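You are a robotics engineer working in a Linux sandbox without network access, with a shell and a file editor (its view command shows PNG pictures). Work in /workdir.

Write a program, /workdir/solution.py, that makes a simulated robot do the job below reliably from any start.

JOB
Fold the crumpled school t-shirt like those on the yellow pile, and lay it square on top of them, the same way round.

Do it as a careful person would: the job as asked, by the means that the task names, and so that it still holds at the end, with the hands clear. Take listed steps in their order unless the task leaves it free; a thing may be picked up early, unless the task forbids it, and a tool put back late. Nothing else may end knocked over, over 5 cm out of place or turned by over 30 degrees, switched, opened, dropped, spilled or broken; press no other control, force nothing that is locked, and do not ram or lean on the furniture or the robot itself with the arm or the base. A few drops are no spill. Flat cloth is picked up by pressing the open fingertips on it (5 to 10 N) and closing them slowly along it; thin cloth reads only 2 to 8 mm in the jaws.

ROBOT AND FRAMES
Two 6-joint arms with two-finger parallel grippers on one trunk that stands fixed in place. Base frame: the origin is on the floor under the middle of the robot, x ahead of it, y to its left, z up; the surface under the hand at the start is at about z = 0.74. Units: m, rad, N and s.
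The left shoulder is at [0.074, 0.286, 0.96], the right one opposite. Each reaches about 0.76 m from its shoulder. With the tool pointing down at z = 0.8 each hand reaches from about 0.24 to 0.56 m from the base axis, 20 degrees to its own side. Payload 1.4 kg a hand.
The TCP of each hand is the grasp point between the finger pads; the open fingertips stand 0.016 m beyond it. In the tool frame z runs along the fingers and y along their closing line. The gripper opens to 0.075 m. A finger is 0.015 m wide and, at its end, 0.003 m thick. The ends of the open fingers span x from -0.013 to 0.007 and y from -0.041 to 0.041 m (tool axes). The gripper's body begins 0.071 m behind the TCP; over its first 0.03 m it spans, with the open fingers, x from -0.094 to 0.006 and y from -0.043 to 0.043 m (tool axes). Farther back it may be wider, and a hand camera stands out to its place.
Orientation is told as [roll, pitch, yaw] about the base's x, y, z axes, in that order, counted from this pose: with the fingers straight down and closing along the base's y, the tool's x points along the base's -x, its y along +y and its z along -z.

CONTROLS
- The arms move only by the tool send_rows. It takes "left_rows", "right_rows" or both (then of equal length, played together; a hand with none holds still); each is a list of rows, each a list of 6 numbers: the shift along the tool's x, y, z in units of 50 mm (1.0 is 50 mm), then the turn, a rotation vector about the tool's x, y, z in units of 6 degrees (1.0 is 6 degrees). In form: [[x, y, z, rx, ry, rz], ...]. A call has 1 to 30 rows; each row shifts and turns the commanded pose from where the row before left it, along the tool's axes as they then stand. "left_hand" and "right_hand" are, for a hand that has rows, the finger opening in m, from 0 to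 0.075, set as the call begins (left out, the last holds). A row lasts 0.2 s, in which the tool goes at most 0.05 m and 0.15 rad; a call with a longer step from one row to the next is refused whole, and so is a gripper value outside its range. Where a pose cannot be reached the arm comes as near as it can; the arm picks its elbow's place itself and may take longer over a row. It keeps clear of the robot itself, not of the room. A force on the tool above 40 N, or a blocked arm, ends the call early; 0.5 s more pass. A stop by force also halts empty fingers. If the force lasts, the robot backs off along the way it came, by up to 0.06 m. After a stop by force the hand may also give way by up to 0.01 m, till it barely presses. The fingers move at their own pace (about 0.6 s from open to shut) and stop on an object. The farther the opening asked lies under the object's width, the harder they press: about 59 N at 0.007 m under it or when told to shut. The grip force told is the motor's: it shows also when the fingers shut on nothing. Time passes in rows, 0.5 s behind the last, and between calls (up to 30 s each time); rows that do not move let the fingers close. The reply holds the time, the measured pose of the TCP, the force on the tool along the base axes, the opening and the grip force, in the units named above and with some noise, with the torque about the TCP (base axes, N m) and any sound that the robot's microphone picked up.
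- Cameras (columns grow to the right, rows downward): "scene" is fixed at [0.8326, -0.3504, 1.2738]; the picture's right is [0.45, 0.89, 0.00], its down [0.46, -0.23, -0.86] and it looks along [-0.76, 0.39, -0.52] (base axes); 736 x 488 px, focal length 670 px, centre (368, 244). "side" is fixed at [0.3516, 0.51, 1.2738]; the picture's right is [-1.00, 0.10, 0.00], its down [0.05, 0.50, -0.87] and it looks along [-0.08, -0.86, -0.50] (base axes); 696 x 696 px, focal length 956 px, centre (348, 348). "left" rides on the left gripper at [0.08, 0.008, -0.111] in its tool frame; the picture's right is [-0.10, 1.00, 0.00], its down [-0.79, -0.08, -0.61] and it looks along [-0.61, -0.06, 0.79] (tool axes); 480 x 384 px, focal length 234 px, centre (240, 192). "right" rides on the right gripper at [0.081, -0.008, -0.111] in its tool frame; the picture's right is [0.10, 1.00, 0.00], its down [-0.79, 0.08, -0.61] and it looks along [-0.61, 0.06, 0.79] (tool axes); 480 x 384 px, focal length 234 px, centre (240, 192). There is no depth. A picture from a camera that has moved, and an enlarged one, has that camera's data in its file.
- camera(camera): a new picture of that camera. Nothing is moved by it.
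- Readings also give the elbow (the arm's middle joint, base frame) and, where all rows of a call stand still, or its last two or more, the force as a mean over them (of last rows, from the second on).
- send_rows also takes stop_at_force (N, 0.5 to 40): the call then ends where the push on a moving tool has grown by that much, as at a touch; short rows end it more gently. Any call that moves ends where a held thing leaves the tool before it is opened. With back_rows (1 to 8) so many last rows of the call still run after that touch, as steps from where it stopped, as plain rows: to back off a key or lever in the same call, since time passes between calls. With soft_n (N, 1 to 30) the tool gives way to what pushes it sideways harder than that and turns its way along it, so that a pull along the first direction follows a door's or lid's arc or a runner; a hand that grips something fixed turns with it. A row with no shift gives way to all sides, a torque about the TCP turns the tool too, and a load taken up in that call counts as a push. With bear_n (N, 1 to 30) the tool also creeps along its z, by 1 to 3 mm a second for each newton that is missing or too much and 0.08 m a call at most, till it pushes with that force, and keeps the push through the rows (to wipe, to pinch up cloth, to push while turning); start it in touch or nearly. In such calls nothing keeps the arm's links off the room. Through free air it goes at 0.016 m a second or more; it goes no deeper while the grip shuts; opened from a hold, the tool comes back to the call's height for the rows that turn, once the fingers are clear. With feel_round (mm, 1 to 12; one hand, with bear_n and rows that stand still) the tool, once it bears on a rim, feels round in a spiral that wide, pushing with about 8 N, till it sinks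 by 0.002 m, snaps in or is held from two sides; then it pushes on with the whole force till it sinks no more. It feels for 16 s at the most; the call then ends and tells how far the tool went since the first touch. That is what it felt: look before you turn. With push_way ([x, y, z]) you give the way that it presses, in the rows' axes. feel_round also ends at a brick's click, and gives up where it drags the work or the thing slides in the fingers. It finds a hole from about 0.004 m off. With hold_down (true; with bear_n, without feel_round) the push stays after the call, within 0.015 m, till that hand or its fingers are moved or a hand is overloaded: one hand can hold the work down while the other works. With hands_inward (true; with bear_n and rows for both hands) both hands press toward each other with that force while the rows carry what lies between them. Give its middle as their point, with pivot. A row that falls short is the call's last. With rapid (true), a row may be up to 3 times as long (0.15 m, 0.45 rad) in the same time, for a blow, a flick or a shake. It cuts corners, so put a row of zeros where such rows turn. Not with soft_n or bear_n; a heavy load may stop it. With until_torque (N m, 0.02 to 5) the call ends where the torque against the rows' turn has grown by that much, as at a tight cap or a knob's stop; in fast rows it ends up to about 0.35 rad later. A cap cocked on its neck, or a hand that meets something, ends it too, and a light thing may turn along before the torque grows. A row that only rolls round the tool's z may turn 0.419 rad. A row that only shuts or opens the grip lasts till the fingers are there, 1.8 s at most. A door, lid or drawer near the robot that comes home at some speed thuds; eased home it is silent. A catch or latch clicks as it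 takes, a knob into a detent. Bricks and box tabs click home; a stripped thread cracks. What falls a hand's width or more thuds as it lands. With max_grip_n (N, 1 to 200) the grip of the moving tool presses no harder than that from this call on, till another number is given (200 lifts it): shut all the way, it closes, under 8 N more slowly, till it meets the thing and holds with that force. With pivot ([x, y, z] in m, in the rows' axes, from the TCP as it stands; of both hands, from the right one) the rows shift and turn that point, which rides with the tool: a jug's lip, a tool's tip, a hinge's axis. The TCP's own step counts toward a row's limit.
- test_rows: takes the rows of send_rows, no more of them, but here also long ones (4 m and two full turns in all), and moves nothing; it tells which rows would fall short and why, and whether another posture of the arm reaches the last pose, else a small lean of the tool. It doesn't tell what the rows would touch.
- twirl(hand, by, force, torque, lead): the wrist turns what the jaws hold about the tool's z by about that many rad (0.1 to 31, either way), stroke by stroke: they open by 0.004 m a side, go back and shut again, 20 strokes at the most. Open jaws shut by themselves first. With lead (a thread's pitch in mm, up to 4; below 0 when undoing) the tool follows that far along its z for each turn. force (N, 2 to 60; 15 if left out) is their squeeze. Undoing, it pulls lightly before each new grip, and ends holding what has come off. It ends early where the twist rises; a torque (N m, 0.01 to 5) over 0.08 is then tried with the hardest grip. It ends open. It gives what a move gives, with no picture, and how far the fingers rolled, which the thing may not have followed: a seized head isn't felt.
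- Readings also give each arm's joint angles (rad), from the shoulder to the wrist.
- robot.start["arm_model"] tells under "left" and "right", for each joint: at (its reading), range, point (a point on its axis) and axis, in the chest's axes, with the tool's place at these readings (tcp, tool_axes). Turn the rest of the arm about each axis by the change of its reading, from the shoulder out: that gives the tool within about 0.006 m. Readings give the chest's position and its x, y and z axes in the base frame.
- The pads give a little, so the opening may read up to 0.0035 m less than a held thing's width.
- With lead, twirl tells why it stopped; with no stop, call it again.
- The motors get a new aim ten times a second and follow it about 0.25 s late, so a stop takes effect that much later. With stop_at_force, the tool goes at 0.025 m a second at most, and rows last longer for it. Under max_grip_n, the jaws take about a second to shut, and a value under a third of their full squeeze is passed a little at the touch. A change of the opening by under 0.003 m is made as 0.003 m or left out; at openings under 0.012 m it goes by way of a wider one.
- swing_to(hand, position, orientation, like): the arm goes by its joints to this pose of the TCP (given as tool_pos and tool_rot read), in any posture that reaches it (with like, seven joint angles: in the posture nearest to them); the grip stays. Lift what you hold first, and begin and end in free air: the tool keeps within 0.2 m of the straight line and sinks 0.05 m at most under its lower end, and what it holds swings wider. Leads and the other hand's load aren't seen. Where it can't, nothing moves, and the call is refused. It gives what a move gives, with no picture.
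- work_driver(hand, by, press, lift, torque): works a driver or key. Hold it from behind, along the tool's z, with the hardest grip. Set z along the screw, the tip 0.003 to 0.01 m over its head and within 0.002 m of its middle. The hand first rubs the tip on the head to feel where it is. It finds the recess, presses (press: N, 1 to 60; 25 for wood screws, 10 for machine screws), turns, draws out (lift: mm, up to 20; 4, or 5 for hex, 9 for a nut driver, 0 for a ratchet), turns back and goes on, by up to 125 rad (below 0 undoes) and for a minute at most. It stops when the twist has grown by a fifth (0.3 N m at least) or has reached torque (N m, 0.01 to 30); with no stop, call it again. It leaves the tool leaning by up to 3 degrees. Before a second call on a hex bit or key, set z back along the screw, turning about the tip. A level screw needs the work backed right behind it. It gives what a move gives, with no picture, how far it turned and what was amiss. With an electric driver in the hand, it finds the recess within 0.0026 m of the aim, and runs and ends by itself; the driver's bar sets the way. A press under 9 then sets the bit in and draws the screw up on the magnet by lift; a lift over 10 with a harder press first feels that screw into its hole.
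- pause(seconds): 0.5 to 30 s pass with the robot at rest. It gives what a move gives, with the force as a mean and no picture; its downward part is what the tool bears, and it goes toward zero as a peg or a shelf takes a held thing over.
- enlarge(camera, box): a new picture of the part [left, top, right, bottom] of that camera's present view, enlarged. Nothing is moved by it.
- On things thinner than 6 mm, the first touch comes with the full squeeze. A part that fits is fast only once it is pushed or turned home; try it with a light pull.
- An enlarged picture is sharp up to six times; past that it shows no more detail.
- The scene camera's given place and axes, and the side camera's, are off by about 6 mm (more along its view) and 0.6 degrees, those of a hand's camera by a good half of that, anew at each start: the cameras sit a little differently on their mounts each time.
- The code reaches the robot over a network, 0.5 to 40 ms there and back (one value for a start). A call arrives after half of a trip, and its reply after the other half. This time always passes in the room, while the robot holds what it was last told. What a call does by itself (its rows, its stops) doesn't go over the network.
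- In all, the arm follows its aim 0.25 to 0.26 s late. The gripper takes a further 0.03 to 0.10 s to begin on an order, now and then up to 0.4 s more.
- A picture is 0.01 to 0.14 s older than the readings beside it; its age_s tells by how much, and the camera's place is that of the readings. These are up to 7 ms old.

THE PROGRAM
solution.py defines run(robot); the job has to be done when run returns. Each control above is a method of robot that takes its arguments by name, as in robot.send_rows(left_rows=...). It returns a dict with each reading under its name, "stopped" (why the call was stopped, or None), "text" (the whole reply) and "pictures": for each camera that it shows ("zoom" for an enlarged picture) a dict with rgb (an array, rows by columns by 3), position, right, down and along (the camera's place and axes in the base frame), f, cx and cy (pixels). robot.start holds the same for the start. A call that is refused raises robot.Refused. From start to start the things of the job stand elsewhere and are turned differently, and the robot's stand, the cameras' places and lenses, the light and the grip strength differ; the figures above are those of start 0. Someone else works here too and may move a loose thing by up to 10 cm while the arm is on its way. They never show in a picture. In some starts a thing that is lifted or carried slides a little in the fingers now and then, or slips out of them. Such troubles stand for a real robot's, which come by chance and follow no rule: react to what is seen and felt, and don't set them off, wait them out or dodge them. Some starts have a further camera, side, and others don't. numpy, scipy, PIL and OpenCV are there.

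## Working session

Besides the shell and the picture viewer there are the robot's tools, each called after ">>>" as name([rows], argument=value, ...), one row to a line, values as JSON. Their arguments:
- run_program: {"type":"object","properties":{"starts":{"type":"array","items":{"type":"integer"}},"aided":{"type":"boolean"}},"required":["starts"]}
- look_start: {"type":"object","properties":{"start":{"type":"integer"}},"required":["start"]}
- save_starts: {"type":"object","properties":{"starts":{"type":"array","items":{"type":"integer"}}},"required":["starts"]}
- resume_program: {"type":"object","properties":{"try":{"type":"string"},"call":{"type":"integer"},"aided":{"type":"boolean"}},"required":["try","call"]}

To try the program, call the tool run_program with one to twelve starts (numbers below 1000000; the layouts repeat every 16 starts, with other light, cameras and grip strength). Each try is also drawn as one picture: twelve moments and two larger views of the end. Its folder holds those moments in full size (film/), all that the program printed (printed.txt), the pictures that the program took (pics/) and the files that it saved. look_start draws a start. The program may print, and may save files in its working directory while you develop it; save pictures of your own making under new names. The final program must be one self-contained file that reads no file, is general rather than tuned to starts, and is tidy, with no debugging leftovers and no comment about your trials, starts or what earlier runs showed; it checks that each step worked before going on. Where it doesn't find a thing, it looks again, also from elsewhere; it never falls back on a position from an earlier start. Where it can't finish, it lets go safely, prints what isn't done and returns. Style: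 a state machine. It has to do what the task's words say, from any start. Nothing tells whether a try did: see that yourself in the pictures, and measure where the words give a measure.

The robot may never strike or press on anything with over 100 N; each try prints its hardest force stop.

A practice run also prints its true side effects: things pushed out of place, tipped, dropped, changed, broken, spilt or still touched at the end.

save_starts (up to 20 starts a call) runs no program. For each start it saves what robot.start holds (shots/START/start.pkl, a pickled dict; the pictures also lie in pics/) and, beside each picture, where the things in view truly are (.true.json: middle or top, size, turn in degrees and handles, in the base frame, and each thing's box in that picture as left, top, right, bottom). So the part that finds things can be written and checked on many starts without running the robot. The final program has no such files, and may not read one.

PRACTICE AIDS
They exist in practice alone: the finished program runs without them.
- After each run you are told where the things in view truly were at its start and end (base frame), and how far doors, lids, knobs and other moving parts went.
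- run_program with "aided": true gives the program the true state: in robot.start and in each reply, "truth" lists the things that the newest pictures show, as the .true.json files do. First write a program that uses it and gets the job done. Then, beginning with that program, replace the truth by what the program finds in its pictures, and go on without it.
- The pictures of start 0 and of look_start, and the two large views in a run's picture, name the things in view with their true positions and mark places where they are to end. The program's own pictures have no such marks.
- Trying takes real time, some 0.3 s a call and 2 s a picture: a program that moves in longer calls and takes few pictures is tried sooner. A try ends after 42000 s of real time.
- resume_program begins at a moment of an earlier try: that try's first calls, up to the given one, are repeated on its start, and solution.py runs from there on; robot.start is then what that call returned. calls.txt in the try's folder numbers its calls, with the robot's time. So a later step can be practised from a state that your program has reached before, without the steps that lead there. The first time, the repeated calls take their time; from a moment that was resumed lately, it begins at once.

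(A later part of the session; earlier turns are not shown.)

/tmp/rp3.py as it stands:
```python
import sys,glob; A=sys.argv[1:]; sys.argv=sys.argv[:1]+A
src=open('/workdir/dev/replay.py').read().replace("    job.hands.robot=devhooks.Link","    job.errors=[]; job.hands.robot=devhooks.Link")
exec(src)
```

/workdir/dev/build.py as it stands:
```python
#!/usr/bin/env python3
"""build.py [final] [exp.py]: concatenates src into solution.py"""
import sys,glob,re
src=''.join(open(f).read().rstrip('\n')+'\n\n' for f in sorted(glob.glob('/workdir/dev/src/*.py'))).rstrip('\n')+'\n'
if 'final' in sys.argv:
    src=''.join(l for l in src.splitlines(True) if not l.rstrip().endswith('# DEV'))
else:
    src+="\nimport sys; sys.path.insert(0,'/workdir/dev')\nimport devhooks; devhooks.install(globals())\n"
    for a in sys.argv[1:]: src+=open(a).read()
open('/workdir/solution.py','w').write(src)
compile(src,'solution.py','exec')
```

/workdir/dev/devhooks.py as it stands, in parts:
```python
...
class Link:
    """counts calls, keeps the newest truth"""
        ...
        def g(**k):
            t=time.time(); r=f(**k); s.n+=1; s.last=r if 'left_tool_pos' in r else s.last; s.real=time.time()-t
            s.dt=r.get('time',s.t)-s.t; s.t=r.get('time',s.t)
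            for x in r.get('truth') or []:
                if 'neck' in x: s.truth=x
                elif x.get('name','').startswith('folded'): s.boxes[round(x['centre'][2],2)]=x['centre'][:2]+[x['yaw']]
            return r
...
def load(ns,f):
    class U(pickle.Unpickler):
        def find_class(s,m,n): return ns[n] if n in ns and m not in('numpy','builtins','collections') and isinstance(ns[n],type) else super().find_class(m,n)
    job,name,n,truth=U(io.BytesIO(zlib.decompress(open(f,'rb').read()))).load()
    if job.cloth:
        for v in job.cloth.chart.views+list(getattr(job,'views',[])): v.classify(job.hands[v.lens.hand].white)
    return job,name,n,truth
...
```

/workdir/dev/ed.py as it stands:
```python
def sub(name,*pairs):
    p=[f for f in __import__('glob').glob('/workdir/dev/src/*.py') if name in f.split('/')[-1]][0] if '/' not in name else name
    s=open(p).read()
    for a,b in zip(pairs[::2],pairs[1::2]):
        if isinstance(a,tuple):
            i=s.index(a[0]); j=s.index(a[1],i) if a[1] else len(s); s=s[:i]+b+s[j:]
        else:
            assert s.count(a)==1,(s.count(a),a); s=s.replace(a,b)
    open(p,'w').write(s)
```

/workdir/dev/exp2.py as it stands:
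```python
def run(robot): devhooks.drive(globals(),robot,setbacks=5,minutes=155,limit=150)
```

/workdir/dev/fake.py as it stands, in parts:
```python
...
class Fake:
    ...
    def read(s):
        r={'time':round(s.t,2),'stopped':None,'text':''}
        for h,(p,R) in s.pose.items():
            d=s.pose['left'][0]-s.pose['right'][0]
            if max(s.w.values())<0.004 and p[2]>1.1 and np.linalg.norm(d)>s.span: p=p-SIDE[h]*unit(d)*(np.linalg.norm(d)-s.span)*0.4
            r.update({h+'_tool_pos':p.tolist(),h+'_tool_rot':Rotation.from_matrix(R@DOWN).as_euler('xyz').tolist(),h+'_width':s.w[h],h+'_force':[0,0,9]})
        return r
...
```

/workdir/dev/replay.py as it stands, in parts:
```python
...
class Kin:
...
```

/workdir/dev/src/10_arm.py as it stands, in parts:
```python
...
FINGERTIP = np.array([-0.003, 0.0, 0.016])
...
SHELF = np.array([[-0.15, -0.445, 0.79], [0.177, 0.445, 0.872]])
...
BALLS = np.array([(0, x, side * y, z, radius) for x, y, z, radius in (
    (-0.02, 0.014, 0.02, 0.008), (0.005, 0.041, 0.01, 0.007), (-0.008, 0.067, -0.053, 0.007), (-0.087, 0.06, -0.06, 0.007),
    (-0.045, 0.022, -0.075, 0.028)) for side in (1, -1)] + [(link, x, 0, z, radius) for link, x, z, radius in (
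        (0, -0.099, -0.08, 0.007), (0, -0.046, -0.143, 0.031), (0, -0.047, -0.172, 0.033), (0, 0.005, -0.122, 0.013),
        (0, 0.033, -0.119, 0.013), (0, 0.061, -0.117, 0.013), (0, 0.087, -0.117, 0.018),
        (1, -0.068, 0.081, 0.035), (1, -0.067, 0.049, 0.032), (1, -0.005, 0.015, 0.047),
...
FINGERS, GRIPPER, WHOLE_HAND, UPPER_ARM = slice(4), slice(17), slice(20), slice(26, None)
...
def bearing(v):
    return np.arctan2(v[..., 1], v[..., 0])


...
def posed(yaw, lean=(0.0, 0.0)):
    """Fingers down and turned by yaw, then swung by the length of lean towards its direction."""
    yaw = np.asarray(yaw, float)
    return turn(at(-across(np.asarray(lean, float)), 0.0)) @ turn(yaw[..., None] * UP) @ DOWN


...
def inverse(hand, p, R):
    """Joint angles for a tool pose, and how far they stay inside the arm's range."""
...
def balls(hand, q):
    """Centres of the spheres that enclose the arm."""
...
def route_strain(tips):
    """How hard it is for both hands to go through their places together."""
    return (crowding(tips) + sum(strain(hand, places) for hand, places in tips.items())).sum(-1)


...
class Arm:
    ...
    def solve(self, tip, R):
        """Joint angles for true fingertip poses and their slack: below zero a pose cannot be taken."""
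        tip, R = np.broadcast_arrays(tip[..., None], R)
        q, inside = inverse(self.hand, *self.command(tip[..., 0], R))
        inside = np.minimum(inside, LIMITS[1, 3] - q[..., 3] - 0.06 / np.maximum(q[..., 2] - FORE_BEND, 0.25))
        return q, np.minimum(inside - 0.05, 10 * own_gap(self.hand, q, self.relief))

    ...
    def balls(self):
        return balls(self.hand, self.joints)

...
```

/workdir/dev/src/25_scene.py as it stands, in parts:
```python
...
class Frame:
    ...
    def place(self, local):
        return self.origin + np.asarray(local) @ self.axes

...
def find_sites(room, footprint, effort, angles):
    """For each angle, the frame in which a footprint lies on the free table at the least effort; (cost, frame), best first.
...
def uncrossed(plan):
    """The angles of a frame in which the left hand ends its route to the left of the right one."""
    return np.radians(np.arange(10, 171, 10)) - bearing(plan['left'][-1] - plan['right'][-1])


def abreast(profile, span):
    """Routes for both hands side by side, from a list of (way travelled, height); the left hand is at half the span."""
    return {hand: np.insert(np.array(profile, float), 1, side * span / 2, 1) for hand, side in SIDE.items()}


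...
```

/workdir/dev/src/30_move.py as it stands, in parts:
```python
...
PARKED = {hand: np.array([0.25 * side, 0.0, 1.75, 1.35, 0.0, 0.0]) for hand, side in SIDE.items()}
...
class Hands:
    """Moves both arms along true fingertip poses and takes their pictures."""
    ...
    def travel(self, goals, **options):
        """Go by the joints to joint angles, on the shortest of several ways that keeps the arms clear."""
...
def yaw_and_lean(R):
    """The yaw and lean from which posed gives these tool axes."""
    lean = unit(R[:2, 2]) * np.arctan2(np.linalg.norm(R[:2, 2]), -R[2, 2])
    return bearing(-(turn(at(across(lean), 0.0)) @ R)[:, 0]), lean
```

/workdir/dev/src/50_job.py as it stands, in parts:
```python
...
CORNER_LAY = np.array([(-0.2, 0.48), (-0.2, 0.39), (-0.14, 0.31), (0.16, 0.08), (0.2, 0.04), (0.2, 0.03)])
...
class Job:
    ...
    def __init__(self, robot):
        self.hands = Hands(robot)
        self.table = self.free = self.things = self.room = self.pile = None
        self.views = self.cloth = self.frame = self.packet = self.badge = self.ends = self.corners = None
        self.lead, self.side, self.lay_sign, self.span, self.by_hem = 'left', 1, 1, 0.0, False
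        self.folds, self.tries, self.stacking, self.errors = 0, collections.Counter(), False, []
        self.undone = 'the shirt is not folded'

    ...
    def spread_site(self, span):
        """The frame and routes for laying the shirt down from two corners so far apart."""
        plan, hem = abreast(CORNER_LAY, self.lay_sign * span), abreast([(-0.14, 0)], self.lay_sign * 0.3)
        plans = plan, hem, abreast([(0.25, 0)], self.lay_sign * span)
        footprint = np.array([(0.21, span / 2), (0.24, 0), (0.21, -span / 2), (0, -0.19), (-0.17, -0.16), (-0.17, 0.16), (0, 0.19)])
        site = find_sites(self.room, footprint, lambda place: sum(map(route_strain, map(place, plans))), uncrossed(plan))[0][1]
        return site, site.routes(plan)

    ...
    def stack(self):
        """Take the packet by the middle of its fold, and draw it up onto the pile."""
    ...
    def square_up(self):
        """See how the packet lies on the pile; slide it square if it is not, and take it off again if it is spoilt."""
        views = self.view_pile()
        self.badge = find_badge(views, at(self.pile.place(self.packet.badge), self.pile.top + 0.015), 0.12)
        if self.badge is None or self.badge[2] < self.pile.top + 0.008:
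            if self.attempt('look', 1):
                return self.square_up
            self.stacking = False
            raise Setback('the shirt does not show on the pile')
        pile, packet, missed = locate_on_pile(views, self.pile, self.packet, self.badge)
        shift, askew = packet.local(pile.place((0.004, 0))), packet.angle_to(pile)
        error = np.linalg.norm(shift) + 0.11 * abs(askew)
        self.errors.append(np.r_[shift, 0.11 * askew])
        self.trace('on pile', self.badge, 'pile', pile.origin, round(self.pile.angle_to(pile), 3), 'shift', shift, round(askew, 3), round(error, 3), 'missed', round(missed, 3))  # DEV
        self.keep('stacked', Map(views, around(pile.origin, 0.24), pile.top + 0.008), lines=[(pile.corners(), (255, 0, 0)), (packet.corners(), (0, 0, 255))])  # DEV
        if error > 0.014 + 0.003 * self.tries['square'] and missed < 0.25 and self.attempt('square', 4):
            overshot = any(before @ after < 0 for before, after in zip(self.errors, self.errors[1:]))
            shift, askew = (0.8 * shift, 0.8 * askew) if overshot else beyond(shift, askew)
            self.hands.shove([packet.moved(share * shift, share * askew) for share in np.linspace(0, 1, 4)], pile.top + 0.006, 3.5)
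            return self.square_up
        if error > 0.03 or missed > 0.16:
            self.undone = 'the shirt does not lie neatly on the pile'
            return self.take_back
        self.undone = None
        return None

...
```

```bash
cd /workdir; sed -i 's/self\.stacking, self\.errors/self.stacking, self.offsets/; s/self\.errors\.append(np/self.offsets.append(np/; s/zip(self\.errors, self\.errors\[1:\])/zip(self.offsets, self.offsets[1:])/' dev/src/50_job.py; sed -i 's/job.errors=/job.offsets=/' /tmp/rp3.py; python dev/build.py dev/exp2.py; grep -n "offsets" dev/src/50_job.py; cat > /tmp/sites.py <<'E'
import sys,glob; sys.argv=sys.argv[:1]
exec(open('/workdir/dev/replay.py').read().split('for f in A:')[0])
def old(self, span):
    plan, hem = abreast(CORNER_LAY, self.lay_sign * span), abreast([(-0.14, 0)], self.lay_sign * 0.3)
    footprint = np.array([(0.21, span / 2), (0.24, 0), (0.21, -span / 2), (0, -0.19), (-0.17, -0.16), (-0.17, 0.16), (0, 0.19)])
    return find_sites(self.room, footprint, lambda place: route_strain(place(plan)) + route_strain(place(hem)), uncrossed(plan))[0]
for d in sorted(glob.glob('/workdir/runs/030_start*')):
    job=devhooks.load(ns,sorted(glob.glob(d+'/state_*_trail.z'))[0])[0]; out=d[-2:]
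    for sign,span in ((1,0.43),(1,0.52),(-1,0.47)):
        job.lay_sign=sign; c,a=old(job,span); b=job.spread_site(span)[0]
        out+=f" | {c:.2f} {a.origin.round(3)} {np.degrees(bearing(a.way)):.0f} -> {b.origin.round(3)} {np.degrees(bearing(b.way)):.0f}"
    print(out,flush=True)
E
export OMP_NUM_THREADS=1; python /tmp/sites.py & N=1 python /tmp/rp3.py runs/030_start{50,57,51,49}/state_*_stack.z > /tmp/o.txt 2>&1; wait; cut -c1-170 /tmp/o.txt
```

```text
55:        self.folds, self.tries, self.stacking, self.offsets = 0, collections.Counter(), False, []
502:        self.stacking, self.offsets = True, []
520:        self.offsets.append(np.r_[shift, 0.11 * askew])
524:            overshot = any(before @ after < 0 for before, after in zip(self.offsets, self.offsets[1:]))
48 | 0.06 [ 0.45  -0.115] 10 -> [ 0.45 -0.1 ] 10 | 0.07 [ 0.465 -0.115] 10 -> [ 0.465 -0.13 ] 0 | 0.09 [0.45  0.065] 180 -> [0.495 0.005] 180
49 | 0.09 [ 0.42 -0.25] 0 -> [ 0.45 -0.25] 10 | 0.09 [ 0.42 -0.28] 0 -> [ 0.42  -0.265] 0 | 0.10 [ 0.45  -0.175] 180 -> [ 0.495 -0.19 ] 180
50 | 0.06 [0.45  0.095] -10 -> [0.45 0.08] -10 | 0.08 [ 0.465 -0.085] 10 -> [ 0.48 -0.01] 0 | 0.09 [0.45  0.095] 180 -> [0.495 0.005] 180
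51 | 0.09 [ 0.42 -0.25] 0 -> [ 0.45  -0.265] 10 | 0.10 [ 0.42  -0.295] 0 -> [ 0.405 -0.28 ] 0 | 0.10 [ 0.45  -0.175] 180 -> [ 0.495 -0.205] 180
53 | 0.07 [ 0.45  -0.175] 10 -> [ 0.45  -0.175] 10 | 0.06 [ 0.42  -0.205] 0 -> [ 0.42  -0.205] 0 | 0.10 [ 0.48 -0.1 ] -170 -> [ 0.495 -0.115] 180
54 | 0.06 [ 0.45  -0.115] 10 -> [ 0.45 -0.1 ] 10 | 0.07 [ 0.465 -0.13 ] 10 -> [ 0.45 -0.16] 0 | 0.09 [ 0.45 -0.1 ] 180 -> [0.495 0.005] 180
55 | 0.06 [0.45  0.095] -10 -> [0.45  0.095] -10 | 0.08 [ 0.465 -0.085] 10 -> [ 0.48 -0.01] 0 | 0.09 [0.45  0.095] 180 -> [0.495 0.005] 180
56 | 0.06 [0.45 0.11] -10 -> [0.45 0.11] -10 | 0.07 [0.465 0.125] -10 -> [0.465 0.125] 0 | 0.09 [0.45 0.08] 180 -> [0.495 0.065] 180
57 | 0.08 [0.45  0.215] -10 -> [0.45  0.215] -10 | 0.07 [0.42  0.215] 0 -> [0.42  0.215] 0 | 0.14 [0.48  0.215] 170 -> [0.51  0.215] 170
58 | 0.08 [ 0.45  -0.235] 10 -> [ 0.45 -0.22] 10 | 0.07 [ 0.42 -0.25] 0 -> [ 0.42 -0.25] 0 | 0.11 [ 0.465 -0.145] 180 -> [ 0.495 -0.16 ] 180
59 | 0.06 [0.45  0.095] -10 -> [0.45  0.095] -10 | 0.08 [ 0.465 -0.085] 10 -> [ 0.48 -0.01] 0 | 0.09 [0.45 0.11] 180 -> [0.495 0.005] 180
60 | 0.06 [0.45  0.125] -10 -> [0.45 0.11] -10 | 0.06 [0.42 0.2 ] 0 -> [0.42 0.2 ] 0 | 0.10 [0.45 0.17] 180 -> [0.495 0.125] 180
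030_start50/state_0191_stack.z
    [0 0s 0] stack right 0.09 [-1.528  0.     0.   ] [ 0.448 -0.422] [ 0.202 -0.417]
  n 13 gap 0.467 l in 0.19 own 0.060 [0.29 0.36 1.  ] r in 0.39 own 0.092 [ 0.45 -0.42  0.83]
  n 3 gap 0.479 r in 0.66 own 0.026 [ 0.45 -0.42  0.76]
  n 2 gap 0.479 r in 0.79 own 0.026 [ 0.45 -0.42  0.76]
  n 1 gap 0.479 r in 0.79 own 0.026 [ 0.45 -0.42  0.76]
  n 27 gap 0.479 r in 0.15 own -0.007 [ 0.19 -0.42  0.81]
  n 1 gap 0.489 r in 0.15 own -0.002 [ 0.19 -0.42  0.81]
  n 8 gap 0.444 r in 0.18 own -0.007 [ 0.2  -0.41  0.9 ]
  -> square_up
  cpu 0.3
030_start57/state_0158_stack.z
    [0 0s 0] stack right 0.08 [1.659 0.    0.   ] [ 0.448 -0.125] [ 0.2   -0.117]
  n 8 gap 0.099 l in 0.14 own 0.060 [0.29 0.36 1.  ] r in 0.15 own 0.091 [ 0.45 -0.12  0.83]
  n 3 gap 0.342 r in 0.66 own 0.025 [ 0.45 -0.12  0.76]
  n 2 gap 0.344 r in 0.79 own 0.025 [ 0.45 -0.12  0.76]
  n 1 gap 0.344 r in 0.79 own 0.025 [ 0.45 -0.12  0.76]
  n 22 gap 0.258 r in 0.39 own 0.001 [ 0.19 -0.11  0.81]
  n 1 gap 0.307 r in 0.39 own 0.004 [ 0.19 -0.11  0.81]
  n 3 gap 0.302 r in 0.43 own 0.004 [ 0.19 -0.11  0.9 ]
  -> square_up
  cpu 0.4
030_start51/state_0178_stack.z
    [0 0s 0] stack right 0.44 [-1.489  0.043 -0.522] [ 0.458 -0.732] [ 0.201 -0.717]
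  n 11 gap 0.477 l in 0.18 own 0.060 [0.29 0.36 1.  ] r in 0.18 own 0.090 [ 0.45 -0.73  0.83]
  n 3 gap 0.477 r in 0.26 own 0.024 [ 0.45 -0.73  0.76]
  n 2 gap 0.477 r in 0.30 own 0.024 [ 0.45 -0.73  0.76]
  n 1 gap 0.477 r in 0.30 own 0.024 [ 0.45 -0.73  0.76]
  n 13 gap 0.477 r in 0.21 own 0.052 [ 0.18 -0.72  0.82]
  n 1 gap 0.482 r in 0.59 own 0.080 [ 0.18 -0.72  0.82]
  n 3 gap 0.482 r in 0.63 own 0.098 [ 0.19 -0.72  0.91]
  -> square_up
  cpu 0.4
030_start49/state_0170_stack.z
    [0 0s 0] stack right 0.84 [-1.225  0.207 -0.575] [ 0.501 -0.729] [ 0.257 -0.716]
  n 10 gap 0.477 l in 0.18 own 0.060 [0.29 0.36 1.  ] r in 0.08 own 0.080 [ 0.49 -0.7   0.81]
  n 4 gap 0.477 r in 0.10 own 0.014 [ 0.49 -0.7   0.75]
  n 2 gap 0.477 r in 0.14 own 0.014 [ 0.49 -0.7   0.75]
  n 1 gap 0.477 r in 0.14 own 0.014 [ 0.49 -0.7   0.75]
  n 17 gap 0.477 r in 0.11 own 0.018 [ 0.25 -0.69  0.79]
  n 1 gap 0.48 r in 0.55 own 0.036 [ 0.25 -0.69  0.79]
  n 4 gap 0.482 r in 0.55 own 0.075 [ 0.26 -0.69  0.88]
  -> square_up
  cpu 0.4
```

```bash
cd /workdir; cat > /tmp/e2.py <<'E'
import sys; sys.path.insert(0,'/workdir/dev')
from ed import sub
sub('50_job','''        plans = plan, hem, abreast([(0.25, 0)], self.lay_sign * span)
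''','',
'''lambda place: sum(map(route_strain, map(place, plans))), uncrossed(plan))[0][1]''','''lambda place: route_strain(place(plan)) + route_strain(place(hem)),
                          uncrossed(plan))[0][1]''')
E
python /tmp/e2.py; python dev/build.py dev/exp2.py; grep -A14 'STATE stack' runs/030_start50/log.txt | cut -c1-330; for s in 34 47; do grep -A10 'STATE stack' runs/029_start$s/log.txt | cut -c1-200; done; cat > /tmp/st.py <<'E'
import sys,glob; A0=sys.argv[1:]; sys.argv=sys.argv[:1]
exec(open('/workdir/dev/replay.py').read().split('for f in A:')[0])
og=Hands.glide
def glide(self,paths,**k):
    for h,(tips,axes) in paths.items():
        tips=np.reshape(tips,(-1,3)); axes=np.reshape(axes,(-1,3,3))
        if len(tips)>15 or k.get('firm'):
            q,sl=self.arms[h].solve(tips,axes)
            for t,R,qq,s in zip(tips,axes,q,sl):
                near=balls(h,qq)[WHOLE_HAND]; g=np.linalg.norm(np.maximum(np.maximum(SHELF[0]-near,near-SHELF[1]),0),axis=-1)-BALLS[WHOLE_HAND,4]
                print('     ',t,np.r_[yaw_and_lean(R)],'slack',s.round(2),'shelf',g.min().round(3),g.argmin(),near[g.argmin()],qq.round(2))
    og(self,paths,**k)
Hands.glide=glide
for f in A0:
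    job,name,n,truth=devhooks.load(ns,'/workdir/'+f); job.hands.robot=devhooks.Link(Kin(job)); job.stack()
E
python /tmp/st.py runs/030_start50/state_0191_stack.z runs/030_start57/state_0158_stack.z
```

```text
[191 378s 10522] STATE stack
[191 378s 10522] stack right 0.09 [-1.528  0.     0.   ] [ 0.448 -0.422] [ 0.202 -0.417]
   192 382.1s dt4.0 real10 l n13 tip[0.295 0.358 0.981] lag[0. 1. 0.] F[-1.4, 0.0, -1.0] w0.075 | r n13 tip[ 0.446 -0.421  0.81 ] lag[-2.  1.  0.] F[-2.9, 0.4, 0.0] w0.0396 ['rapid', 'right_hand'] 
   193 383.2s dt1.1 real12 r n3 tip[ 0.448 -0.422  0.746] lag[ 0. -0.  1.] F[-2.9, 0.5, 2.9] w0.0396 [] 
   194 384.1s dt0.9 real26 r n2 tip[ 0.449 -0.422  0.743] lag[ 1. -0. -1.] F[-2.3, 0.9, 6.5] w0.0393 ['bear_n'] 
   195 385.9s dt1.8 real41 r n1 tip[ 0.453 -0.421  0.743] lag[5. 1. 6.] F[-0.5, 0.3, 7.9] w0.0027 ['max_grip_n', 'right_hand'] 
   196 391.3s dt5.4 real162 r n27 tip[ 0.205 -0.418  0.794] lag[7. 1. 6.] F[1.7, 0.9, 1.3] w0.0027 [] [('right hand out of reach, approached as far as the arm can', "row 24 (row 24: the arm would meet the robot's body; short by 0.001 m and 0.052 rad)")]
   197 392.0s dt0.7 real26 r n4 tip[ 0.205 -0.418  0.794] lag[7. 1. 6.] F[1.8, 0.5, -0.7] w0.0027 [] [('right hand out of reach, approached as far as the arm can', "row 1 (row 1: the arm would meet the robot's body; short by 0.002 m and 0.122 rad)")]
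   198 392.7s dt0.7 real24 r n4 tip[ 0.205 -0.418  0.794] lag[7. 1. 6.] F[2.1, -0.2, 0.5] w0.0027 [] [('right hand out of reach, approached as far as the arm can', "row 1 (row 1: the arm would meet the robot's body; short by 0.002 m and 0.122 rad)")]
   199 393.4s dt0.7 real21 r n4 tip[ 0.205 -0.418  0.794] lag[7. 1. 6.] F[1.8, 0.2, 0.3] w0.0027 [] [('right hand out of reach, approached as far as the arm can', "row 1 (row 1: the arm would meet the robot's body; short by 0.002 m and 0.122 rad)")]
   200 394.2s dt0.8 real19 r n4 tip[ 0.205 -0.418  0.794] lag[7. 1. 6.] F[1.5, -0.5, -0.9] w0.0027 [] [('right hand out of reach, approached as far as the arm can', "row 1 (row 1: the arm would meet the robot's body; short by 0.003 m and 0.122 rad)")]
[200 394s 10864] SETBACK stack a move fell short
[200 394s 10864] END recover the folded shirt is not on the pile
PATH survey take_tip start_afresh trail trail try_span trail try_span lay_down take_hem lay_flat take_corners spread lay_down take_hem lay_flat turn_over spread lay_down take_hem lay_flat first_side second_side roll stage stage stack !
[171 317s 6883] STATE stack
[171 317s 6883] stack right 0.11 [-1.595  0.     0.   ] [ 0.447 -0.409] [ 0.205 -0.416]
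   172 320.4s dt3.8 real11 l n12 tip[0.295 0.357 0.981] lag[0. 1. 0.] F[1.9, 0.1, 0.9] w0.075 | r n12 tip[ 0.444 -0.408  0.81 ] lag[-2.  1.  0.] F[-4.5, 1.4, 0.1] w0.04 ['rapid', 'right_hand'] 
   173 321.5s dt1.1 real10 r n3 tip[ 0.449 -0.409  0.745] lag[ 2. -0.  1.] F[-4.1, 2.2, 2.2] w0.04 [] 
   174 322.4s dt0.9 real30 r n2 tip[ 0.449 -0.409  0.743] lag[ 3. -0. -1.] F[2.8, -2.1, 4.6] w0.0397 ['bear_n'] 
   175 324.1s dt1.7 real56 r n1 tip[ 0.454 -0.408  0.743] lag[7. 1. 6.] F[-2.5, 0.8, 4.4] w0.0034 ['max_grip_n', 'right_hand'] 
   176 325.8s dt1.7 real52 r n5 tip[ 0.389 -0.413  0.845] lag[ 3. -2.  5.] F[4.6, -2.8, -1.1] w0.0034 [] 
   177 329.6s dt3.8 real117 r n16 tip[ 0.208 -0.418  0.793] lag[ 4. -2. -0.] F[0.3, -1.2, 2.5] w0.0034 [] [('right hand out of reach, approached as far as the arm can', "row 16 (row 16: the arm would 
   178 330.5s dt0.9 real24 r n1 tip[ 0.207 -0.417  0.792] lag[-1.  1. -0.] F[-0.3, 0.4, 1.7] w0.0304 ['right_hand'] 
   179 332.3s dt1.8 real33 r n6 tip[ 0.207 -0.417  0.885] lag[-2.  1. -0.] F[3.0, -1.8, 1.7] w0.0304 [] 
[179 332s 7217] STATE square_up
[141 256s 5711] STATE stack
[141 256s 5712] stack right 0.08 [-1.475  0.     0.   ] [ 0.44  -0.417] [ 0.205 -0.418]
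   142 259.8s dt4.0 real7 l n13 tip[0.297 0.359 0.982] lag[1. 1. 1.] F[-0.9, 0.2, -0.1] w0.0747 | r n13 tip[ 0.44  -0.417  0.81 ] lag[0. 0. 0.] F[-4.0, 1.5, 0.1] w0.0398 ['rapid', 'right_hand'] 
   143 261.0s dt1.2 real10 r n3 tip[ 0.447 -0.417  0.747] lag[6. 1. 3.] F[-1.3, 0.8, 2.8] w0.0398 [] 
   144 261.9s dt0.9 real23 r n2 tip[ 0.447 -0.417  0.743] lag[ 6.  0. -1.] F[3.5, -1.7, 3.8] w0.0398 ['bear_n'] 
   145 263.7s dt1.8 real51 r n1 tip[ 0.447 -0.415  0.743] lag[6. 2. 6.] F[-0.1, -1.1, 4.2] w0.0037 ['max_grip_n', 'right_hand'] 
   146 265.2s dt1.5 real82 r n5 tip[ 0.38  -0.417  0.842] lag[-0.  1.  2.] F[2.9, -2.5, -0.8] w0.0037 [] 
   147 269.1s dt3.9 real213 r n16 tip[ 0.208 -0.419  0.796] lag[ 4. -0.  3.] F[0.2, 1.1, 0.6] w0.0035 [] [('right hand out of reach, approached as far as the arm can', "row 16 (row 16: the arm would m
   148 274.6s dt5.5 real205 r n1 tip[ 0.206 -0.417  0.796] lag[-1.  2. -0.] F[0.3, -0.3, -0.7] w0.0306 ['right_hand'] 
   149 276.4s dt1.8 real51 r n6 tip[ 0.206 -0.419  0.886] lag[-2.  0.  0.] F[2.0, -0.5, 0.4] w0.0306 [] 
[149 276s 6354] STATE square_up
    [0 0s 0] stack right 0.09 [-1.528  0.     0.   ] [ 0.448 -0.422] [ 0.202 -0.417]
  n 13 gap 0.467 l in 0.19 own 0.060 [0.29 0.36 1.  ] r in 0.39 own 0.092 [ 0.45 -0.42  0.83]
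  n 3 gap 0.479 r in 0.66 own 0.026 [ 0.45 -0.42  0.76]
  n 2 gap 0.479 r in 0.79 own 0.026 [ 0.45 -0.42  0.76]
  n 1 gap 0.479 r in 0.79 own 0.026 [ 0.45 -0.42  0.76]
      [ 0.452 -0.422  0.751] [-1.528  0.     0.   ] slack 0.33 shelf 0.201 5 [ 0.385 -0.429  0.821] [-0.38  0.82  1.55  0.78 -0.01  1.12]
      [ 0.456 -0.422  0.764] [-1.528  0.     0.   ] slack 0.47 shelf 0.205 5 [ 0.389 -0.429  0.834] [-0.38  0.8   1.51  0.83 -0.01  1.13]
      [ 0.46  -0.422  0.778] [-1.528  0.     0.   ] slack 0.56 shelf 0.209 5 [ 0.393 -0.429  0.847] [-0.38  0.79  1.48  0.88 -0.01  1.13]
      [ 0.458 -0.422  0.793] [-1.528  0.     0.   ] slack 0.52 shelf 0.207 5 [ 0.391 -0.429  0.862] [-0.38  0.76  1.47  0.92 -0.01  1.13]
      [ 0.457 -0.422  0.808] [-1.528  0.     0.   ] slack 0.47 shelf 0.206 5 [ 0.39  -0.429  0.877] [-0.38  0.73  1.45  0.96 -0.01  1.13]
      [ 0.455 -0.422  0.823] [-1.528  0.     0.   ] slack 0.43 shelf 0.205 5 [ 0.388 -0.429  0.892] [-0.38  0.71  1.44  1.01 -0.01  1.13]
      [ 0.432 -0.422  0.828] [-1.528  0.     0.   ] slack 0.47 shelf 0.183 5 [ 0.365 -0.429  0.897] [-0.4   0.62  1.56  0.97 -0.01  1.11]
      [ 0.409 -0.421  0.833] [-1.528  0.     0.   ] slack 0.5 shelf 0.161 5 [ 0.342 -0.428  0.902] [-0.42  0.54  1.67  0.94 -0.01  1.08]
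      [ 0.387 -0.421  0.838] [-1.528  0.     0.   ] slack 0.53 shelf 0.139 5 [ 0.319 -0.428  0.907] [-0.45  0.46  1.78  0.92 -0.01  1.06]
      [ 0.366 -0.42   0.838] [-1.529  0.033  0.001] slack 0.6 shelf 0.117 5 [ 0.296 -0.427  0.905] [-0.48  0.37  1.91  0.85  0.    1.03]
      [ 0.346 -0.42   0.838] [-1.53   0.067  0.002] slack 0.67 shelf 0.094 5 [ 0.274 -0.427  0.902] [-0.52  0.28  2.03  0.78  0.02  0.99]
      [ 0.325 -0.419  0.838] [-1.53   0.1    0.003] slack 0.56 shelf 0.072 5 [ 0.251 -0.426  0.9  ] [-0.56  0.2   2.14  0.73  0.04  0.95]
      [ 0.307 -0.419  0.838] [-1.532  0.133  0.004] slack 0.47 shelf 0.053 5 [ 0.231 -0.426  0.897] [-0.61  0.12  2.23  0.69  0.06  0.91]
      [ 0.289 -0.419  0.838] [-1.534  0.167  0.005] slack 0.34 shelf 0.034 5 [ 0.211 -0.425  0.895] [-0.66  0.05  2.32  0.65  0.09  0.86]
      [ 0.271 -0.418  0.838] [-1.535  0.2    0.006] slack 0.18 shelf 0.018 5 [ 0.191 -0.425  0.892] [-0.72 -0.02  2.4   0.63  0.12  0.8 ]
      [ 0.258 -0.418  0.829] [-1.537  0.15   0.005] slack 0.09 shelf 0.009 5 [ 0.181 -0.424  0.887] [-0.73 -0.01  2.42  0.63  0.09  0.79]
      [ 0.245 -0.418  0.82 ] [-1.538  0.     0.   ] slack 0.1 shelf 0.01 5 [ 0.177 -0.424  0.889] [-0.69  0.07  2.36  0.71 -0.01  0.83]
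      [ 0.232 -0.418  0.811] [-1.539 -0.144  0.099] slack 0.06 shelf 0.006 3 [ 0.19  -0.41   0.824] [-0.71  0.24  2.25  0.84 -0.03  0.81]
      [ 0.222 -0.417  0.804] [-1.801 -0.283  0.205] slack 0.01 shelf 0.001 3 [ 0.185 -0.401  0.825] [-0.75  0.37  2.16  0.97 -0.06  1.04]
      [ 0.212 -0.417  0.797] [-0.493  0.     0.   ] slack 0.02 shelf 0.002 3 [ 0.185 -0.449  0.804] [-0.61  0.1   2.45  0.6  -0.01 -0.14]
      [ 0.202 -0.417  0.791] [-0.755  0.397  0.184] slack 0.02 shelf 0.003 9 [ 0.184 -0.475  0.871] [-1.04  0.04  2.61  0.46  0.42 -0.3 ]
  n 27 gap 0.479 r in 0.15 own -0.007 [ 0.19 -0.42  0.81]
  n 1 gap 0.489 r in 0.15 own -0.002 [ 0.19 -0.42  0.81]
  n 8 gap 0.444 r in 0.18 own -0.007 [ 0.2  -0.41  0.9 ]
    [0 0s 0] stack right 0.08 [1.659 0.    0.   ] [ 0.448 -0.125] [ 0.2   -0.117]
  n 8 gap 0.099 l in 0.14 own 0.060 [0.29 0.36 1.  ] r in 0.15 own 0.091 [ 0.45 -0.12  0.83]
  n 3 gap 0.342 r in 0.66 own 0.025 [ 0.45 -0.12  0.76]
  n 2 gap 0.344 r in 0.79 own 0.025 [ 0.45 -0.12  0.76]
  n 1 gap 0.344 r in 0.79 own 0.025 [ 0.45 -0.12  0.76]
      [ 0.453 -0.125  0.752] [ 1.659  0.    -0.   ] slack 0.33 shelf 0.198 6 [ 0.382 -0.043  0.828] [ 0.52  0.85  1.48  0.78 -0.   -1.16]
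      [ 0.457 -0.125  0.765] [ 1.659  0.    -0.   ] slack 0.46 shelf 0.202 6 [ 0.386 -0.043  0.841] [ 0.51  0.84  1.44  0.83 -0.   -1.16]
      [ 0.461 -0.125  0.779] [1.659 0.    0.   ] slack 0.56 shelf 0.206 6 [ 0.39  -0.043  0.855] [ 0.51  0.83  1.4   0.88 -0.   -1.17]
      [ 0.459 -0.125  0.794] [1.659 0.    0.   ] slack 0.51 shelf 0.205 6 [ 0.389 -0.043  0.87 ] [ 0.51  0.8   1.39  0.92 -0.   -1.16]
      [ 0.458 -0.125  0.809] [1.659 0.    0.   ] slack 0.47 shelf 0.203 6 [ 0.387 -0.043  0.885] [ 0.51  0.77  1.37  0.96 -0.   -1.16]
      [ 0.456 -0.125  0.824] [1.659 0.    0.   ] slack 0.43 shelf 0.203 6 [ 0.385 -0.043  0.9  ] [ 0.51  0.75  1.36  1.   -0.   -1.16]
      [ 0.433 -0.124  0.829] [1.659 0.    0.   ] slack 0.47 shelf 0.181 6 [ 0.362 -0.042  0.905] [ 0.54  0.66  1.48  0.97 -0.   -1.13]
      [ 0.41  -0.123  0.834] [1.659 0.    0.   ] slack 0.5 shelf 0.159 4 [ 0.34  -0.121  0.902] [ 0.57  0.58  1.59  0.94 -0.   -1.1 ]
      [ 0.386 -0.123  0.839] [1.659 0.    0.   ] slack 0.53 shelf 0.137 4 [ 0.317 -0.12   0.907] [ 0.61  0.51  1.68  0.91 -0.   -1.07]
      [ 0.366 -0.122  0.839] [1.654 0.033 0.001] slack 0.6 shelf 0.114 4 [ 0.294 -0.119  0.905] [ 0.65  0.43  1.81  0.84 -0.02 -1.02]
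      [ 0.345 -0.121  0.839] [1.65  0.067 0.002] slack 0.67 shelf 0.091 4 [ 0.271 -0.117  0.903] [ 0.7   0.35  1.92  0.78 -0.05 -0.97]
      [ 0.324 -0.121  0.839] [1.646 0.1   0.003] slack 0.68 shelf 0.069 4 [ 0.248 -0.116  0.9  ] [ 0.76  0.28  2.02  0.73 -0.07 -0.91]
      [ 0.306 -0.12   0.839] [1.638 0.133 0.003] slack 0.49 shelf 0.049 4 [ 0.227 -0.115  0.898] [ 0.81  0.22  2.1   0.69 -0.1  -0.85]
      [ 0.288 -0.119  0.839] [1.63  0.167 0.004] slack 0.31 shelf 0.031 4 [ 0.207 -0.113  0.896] [ 0.87  0.16  2.17  0.66 -0.13 -0.78]
      [ 0.269 -0.119  0.839] [1.621 0.2   0.005] slack 0.16 shelf 0.016 4 [ 0.186 -0.112  0.893] [ 0.94  0.11  2.24  0.63 -0.16 -0.71]
      [ 0.256 -0.118  0.83 ] [1.615 0.15  0.004] slack 0.09 shelf 0.009 4 [ 0.176 -0.111  0.888] [ 0.95  0.13  2.25  0.63 -0.12 -0.68]
      [ 0.243 -0.118  0.821] [1.609 0.    0.   ] slack 0.1 shelf 0.01 4 [ 0.172 -0.11   0.889] [ 0.91  0.2   2.2   0.71 -0.   -0.71]
      [ 0.229 -0.118  0.812] [ 1.341 -0.119 -0.128] slack 0.02 shelf 0.002 2 [ 0.186 -0.109  0.82 ] [ 0.91  0.38  2.04  0.86  0.01 -0.45]
      [ 0.22  -0.117  0.805] [ 0.553 -0.115 -0.131] slack 0.05 shelf 0.005 2 [ 0.189 -0.08   0.809] [ 0.84  0.39  2.07  0.82 -0.01  0.27]
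      [ 0.21  -0.117  0.798] [0.289 0.    0.   ] slack 0.04 shelf 0.004 2 [ 0.188 -0.074  0.805] [ 0.83  0.2   2.31  0.6  -0.    0.52]
      [ 0.2   -0.117  0.792] [0.026 0.    0.   ] slack 0.04 shelf 0.004 2 [ 0.188 -0.069  0.799] [ 0.82  0.18  2.37  0.55 -0.    0.78]
  n 22 gap 0.258 r in 0.39 own 0.001 [ 0.19 -0.11  0.81]
  n 1 gap 0.307 r in 0.39 own 0.004 [ 0.19 -0.11  0.81]
  n 3 gap 0.302 r in 0.43 own 0.004 [ 0.19 -0.11  0.9 ]
```

```bash
cd /workdir; cat > dev/exp5.py <<'E'
def run(robot):
    robot = devhooks.Link(robot); hands = Hands(robot); arm = hands['right']
    hands.travel({'left': PARKED['left']})
    for y, yaw in ((-0.418, -np.pi / 2), (-0.117, np.pi / 2)):
        for opening in (0.0, 0.03):
            hands.travel({'right': arm.solve(np.array([0.33, y, 0.95]), posed(yaw))[0]}, grip={'right': opening}, hold=3)
            for z in (0.792, 0.802):
                out = []
                for tilt in (-0.6, -0.45, -0.3, -0.15, 0, 0.15, 0.3):
                    R = posed(yaw, (tilt, 0)); xs = np.r_[0.31, np.arange(0.29, 0.177, -0.004)][:30]
                    p = np.r_[[arm.aim[0]], [np.array([x, y, z]) - R @ FINGERTIP for x in xs]]; Rs = np.r_[[arm.aim[1]], [R] * len(xs)]
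                    rows = np.hstack([np.einsum('nji,nj->ni', Rs[:-1], np.diff(p, axis=0)) / 0.05,
                                      Rotation.from_matrix(np.swapaxes(Rs[:-1], 1, 2) @ Rs[1:]).as_rotvec() / np.radians(6)])
                    r = robot.test_rows(right_rows=rows.tolist())
                    m = re.search(r'rows? (\d+)', r['text'])
                    q = inverse('right', p[1:], Rs[1:])[0]; near = balls('right', q)[:, WHOLE_HAND]
                    g = np.linalg.norm(np.maximum(np.maximum(SHELF[0] - near, near - SHELF[1]), 0), axis=-1) - BALLS[WHOLE_HAND, 4]
                    mine, shut = g.min(1) < 0, np.delete(g, [2, 3], 1).min(1) < 0
                    out.append(f"{tilt}: {xs[int(m[1]) - 1] if m else 0:.3f} ({xs[mine.argmax()] if mine.any() else 0:.3f} {xs[shut.argmax()] if shut.any() else 0:.3f})")
                    open('texts.txt', 'a').write(f"{y} {opening} {z} {tilt} {r['text'][:500]}\n")
                open('table.txt', 'a').write(f"{y} {opening} {z} " + ' | '.join(out) + '\n')
E
python dev/build.py dev/exp5.py
```

```text
(no output)
```

>>> run_program(starts=[50], aided=true)

```text
start 50: the program ran to its end; ended at 11 s after 61 calls; force stops 0; side effects: none; picture: runs/031_start50/film.png
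truly, at the start (base frame, m): yellow school t-shirt middle [0.399, -0.025, 0.77], its own corners (two of the hem, then the upper outer ends) [[0.363, -0.025, 0.741], [0.353, 0.032, 0.742], [0.347, -0.009, 0.763], [0.432, -0.014, 0.741]], the middle of its top edge [0.411, 0.046, 0.743], 21% lying open; folded school t-shirt middle [0.305, -0.415, 0.771], turned -89.0 degrees; folded school t-shirt middle [0.315, -0.411, 0.75], turned -91.0 degrees
truly, at the end (base frame, m): yellow school t-shirt middle [0.399, -0.025, 0.77], its own corners (two of the hem, then the upper outer ends) [[0.363, -0.025, 0.741], [0.353, 0.032, 0.742], [0.347, -0.009, 0.763], [0.432, -0.014, 0.741]], the middle of its top edge [0.411, 0.046, 0.743], 21% lying open; folded school t-shirt middle [0.305, -0.415, 0.771], turned -89.0 degrees; folded school t-shirt middle [0.315, -0.411, 0.75], turned -91.0 degrees
```

```bash
cd /workdir; cat runs/031*/table.txt; head -c 1200 runs/031*/texts.txt
```

```text
-0.418 0.0 0.792 -0.6: 0.000 (0.214 0.198) | -0.45: 0.000 (0.218 0.198) | -0.3: 0.000 (0.222 0.222) | -0.15: 0.000 (0.238 0.238) | 0: 0.182 (0.250 0.250) | 0.15: 0.194 (0.258 0.258) | 0.3: 0.206 (0.266 0.266)
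-0.418 0.0 0.802 -0.6: 0.000 (0.214 0.198) | -0.45: 0.000 (0.218 0.198) | -0.3: 0.000 (0.218 0.198) | -0.15: 0.000 (0.222 0.198) | 0: 0.178 (0.250 0.250) | 0.15: 0.190 (0.258 0.258) | 0.3: 0.202 (0.266 0.266)
-0.418 0.03 0.792 -0.6: 0.000 (0.214 0.198) | -0.45: 0.000 (0.218 0.198) | -0.3: 0.178 (0.222 0.222) | -0.15: 0.190 (0.238 0.238) | 0: 0.198 (0.250 0.250) | 0.15: 0.214 (0.258 0.258) | 0.3: 0.222 (0.266 0.266)
-0.418 0.03 0.802 -0.6: 0.000 (0.214 0.198) | -0.45: 0.000 (0.218 0.198) | -0.3: 0.178 (0.218 0.198) | -0.15: 0.186 (0.222 0.198) | 0: 0.194 (0.250 0.250) | 0.15: 0.206 (0.258 0.258) | 0.3: 0.218 (0.266 0.266)
-0.117 0.0 0.792 -0.6: 0.000 (0.214 0.198) | -0.45: 0.000 (0.218 0.198) | -0.3: 0.000 (0.222 0.222) | -0.15: 0.000 (0.238 0.238) | 0: 0.182 (0.250 0.250) | 0.15: 0.194 (0.258 0.258) | 0.3: 0.218 (0.266 0.266)
-0.117 0.0 0.802 -0.6: 0.000 (0.214 0.198) | -0.45: 0.000 (0.218 0.198) | -0.3: 0.000 (0.218 0.198) | -0.15: 0.000 (0.222 0.198) | 0: 0.178 (0.250 0.250) | 0.15: 0.190 (0.258 0.258) | 0.3: 0.198 (0.266 0.266)
-0.117 0.03 0.792 -0.6: 0.000 (0.214 0.198) | -0.45: 0.000 (0.218 0.198) | -0.3: 0.178 (0.222 0.222) | -0.15: 0.186 (0.238 0.238) | 0: 0.198 (0.250 0.250) | 0.15: 0.210 (0.258 0.258) | 0.3: 0.222 (0.266 0.266)
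-0.117 0.03 0.802 -0.6: 0.000 (0.214 0.198) | -0.45: 0.000 (0.218 0.198) | -0.3: 0.178 (0.218 0.198) | -0.15: 0.186 (0.222 0.198) | 0: 0.194 (0.250 0.250) | 0.15: 0.206 (0.258 0.258) | 0.3: 0.218 (0.266 0.266)
-0.418 0.0 0.792 -0.6 every row is in reach
-0.418 0.0 0.792 -0.45 every row is in reach
-0.418 0.0 0.792 -0.3 every row is in reach
-0.418 0.0 0.792 -0.15 every row is in reach
-0.418 0.0 0.792 0 right hand would fall short: row 29, 30 (row 29: the arm would meet the robot's body; short by 0.006 m and 0.0 rad; no clear posture reaches the last pose from here; it does with the tool turned by [0.0, 0.262, 0.0] rad about the base axes)
-0.418 0.0 0.792 0.15 right hand would fall short: row 26, 27, 28, 29, 30 (row 26: the arm would meet the robot's body; short by 0.007 m and 0.0 rad; no clear posture reaches the last pose from here; it does with the tool turned by [0.0, 0.524, 0.0] rad about the base axes)
-0.418 0.0 0.792 0.3 right hand would fall short: row 23, 24, 25, 26, 27, 28, 29, 30 (row 23: the arm would meet the robot's body; short by 0.004 m and 0.0 rad; no clear posture reaches the last pose from here)
-0.418 0.0 0.802 -0.6 every row is in reach
-0.418 0.0 0.802 -0.45 every row is in reach
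-0.418 0.0 0.802 -0.3 every row is in reach
-0.418 0.0 0.802 -0.15 every row is in reach
-0.418 0.0 0.802 0 right hand would fall short: row 30 (row 30: the arm would meet the robot's bod
```

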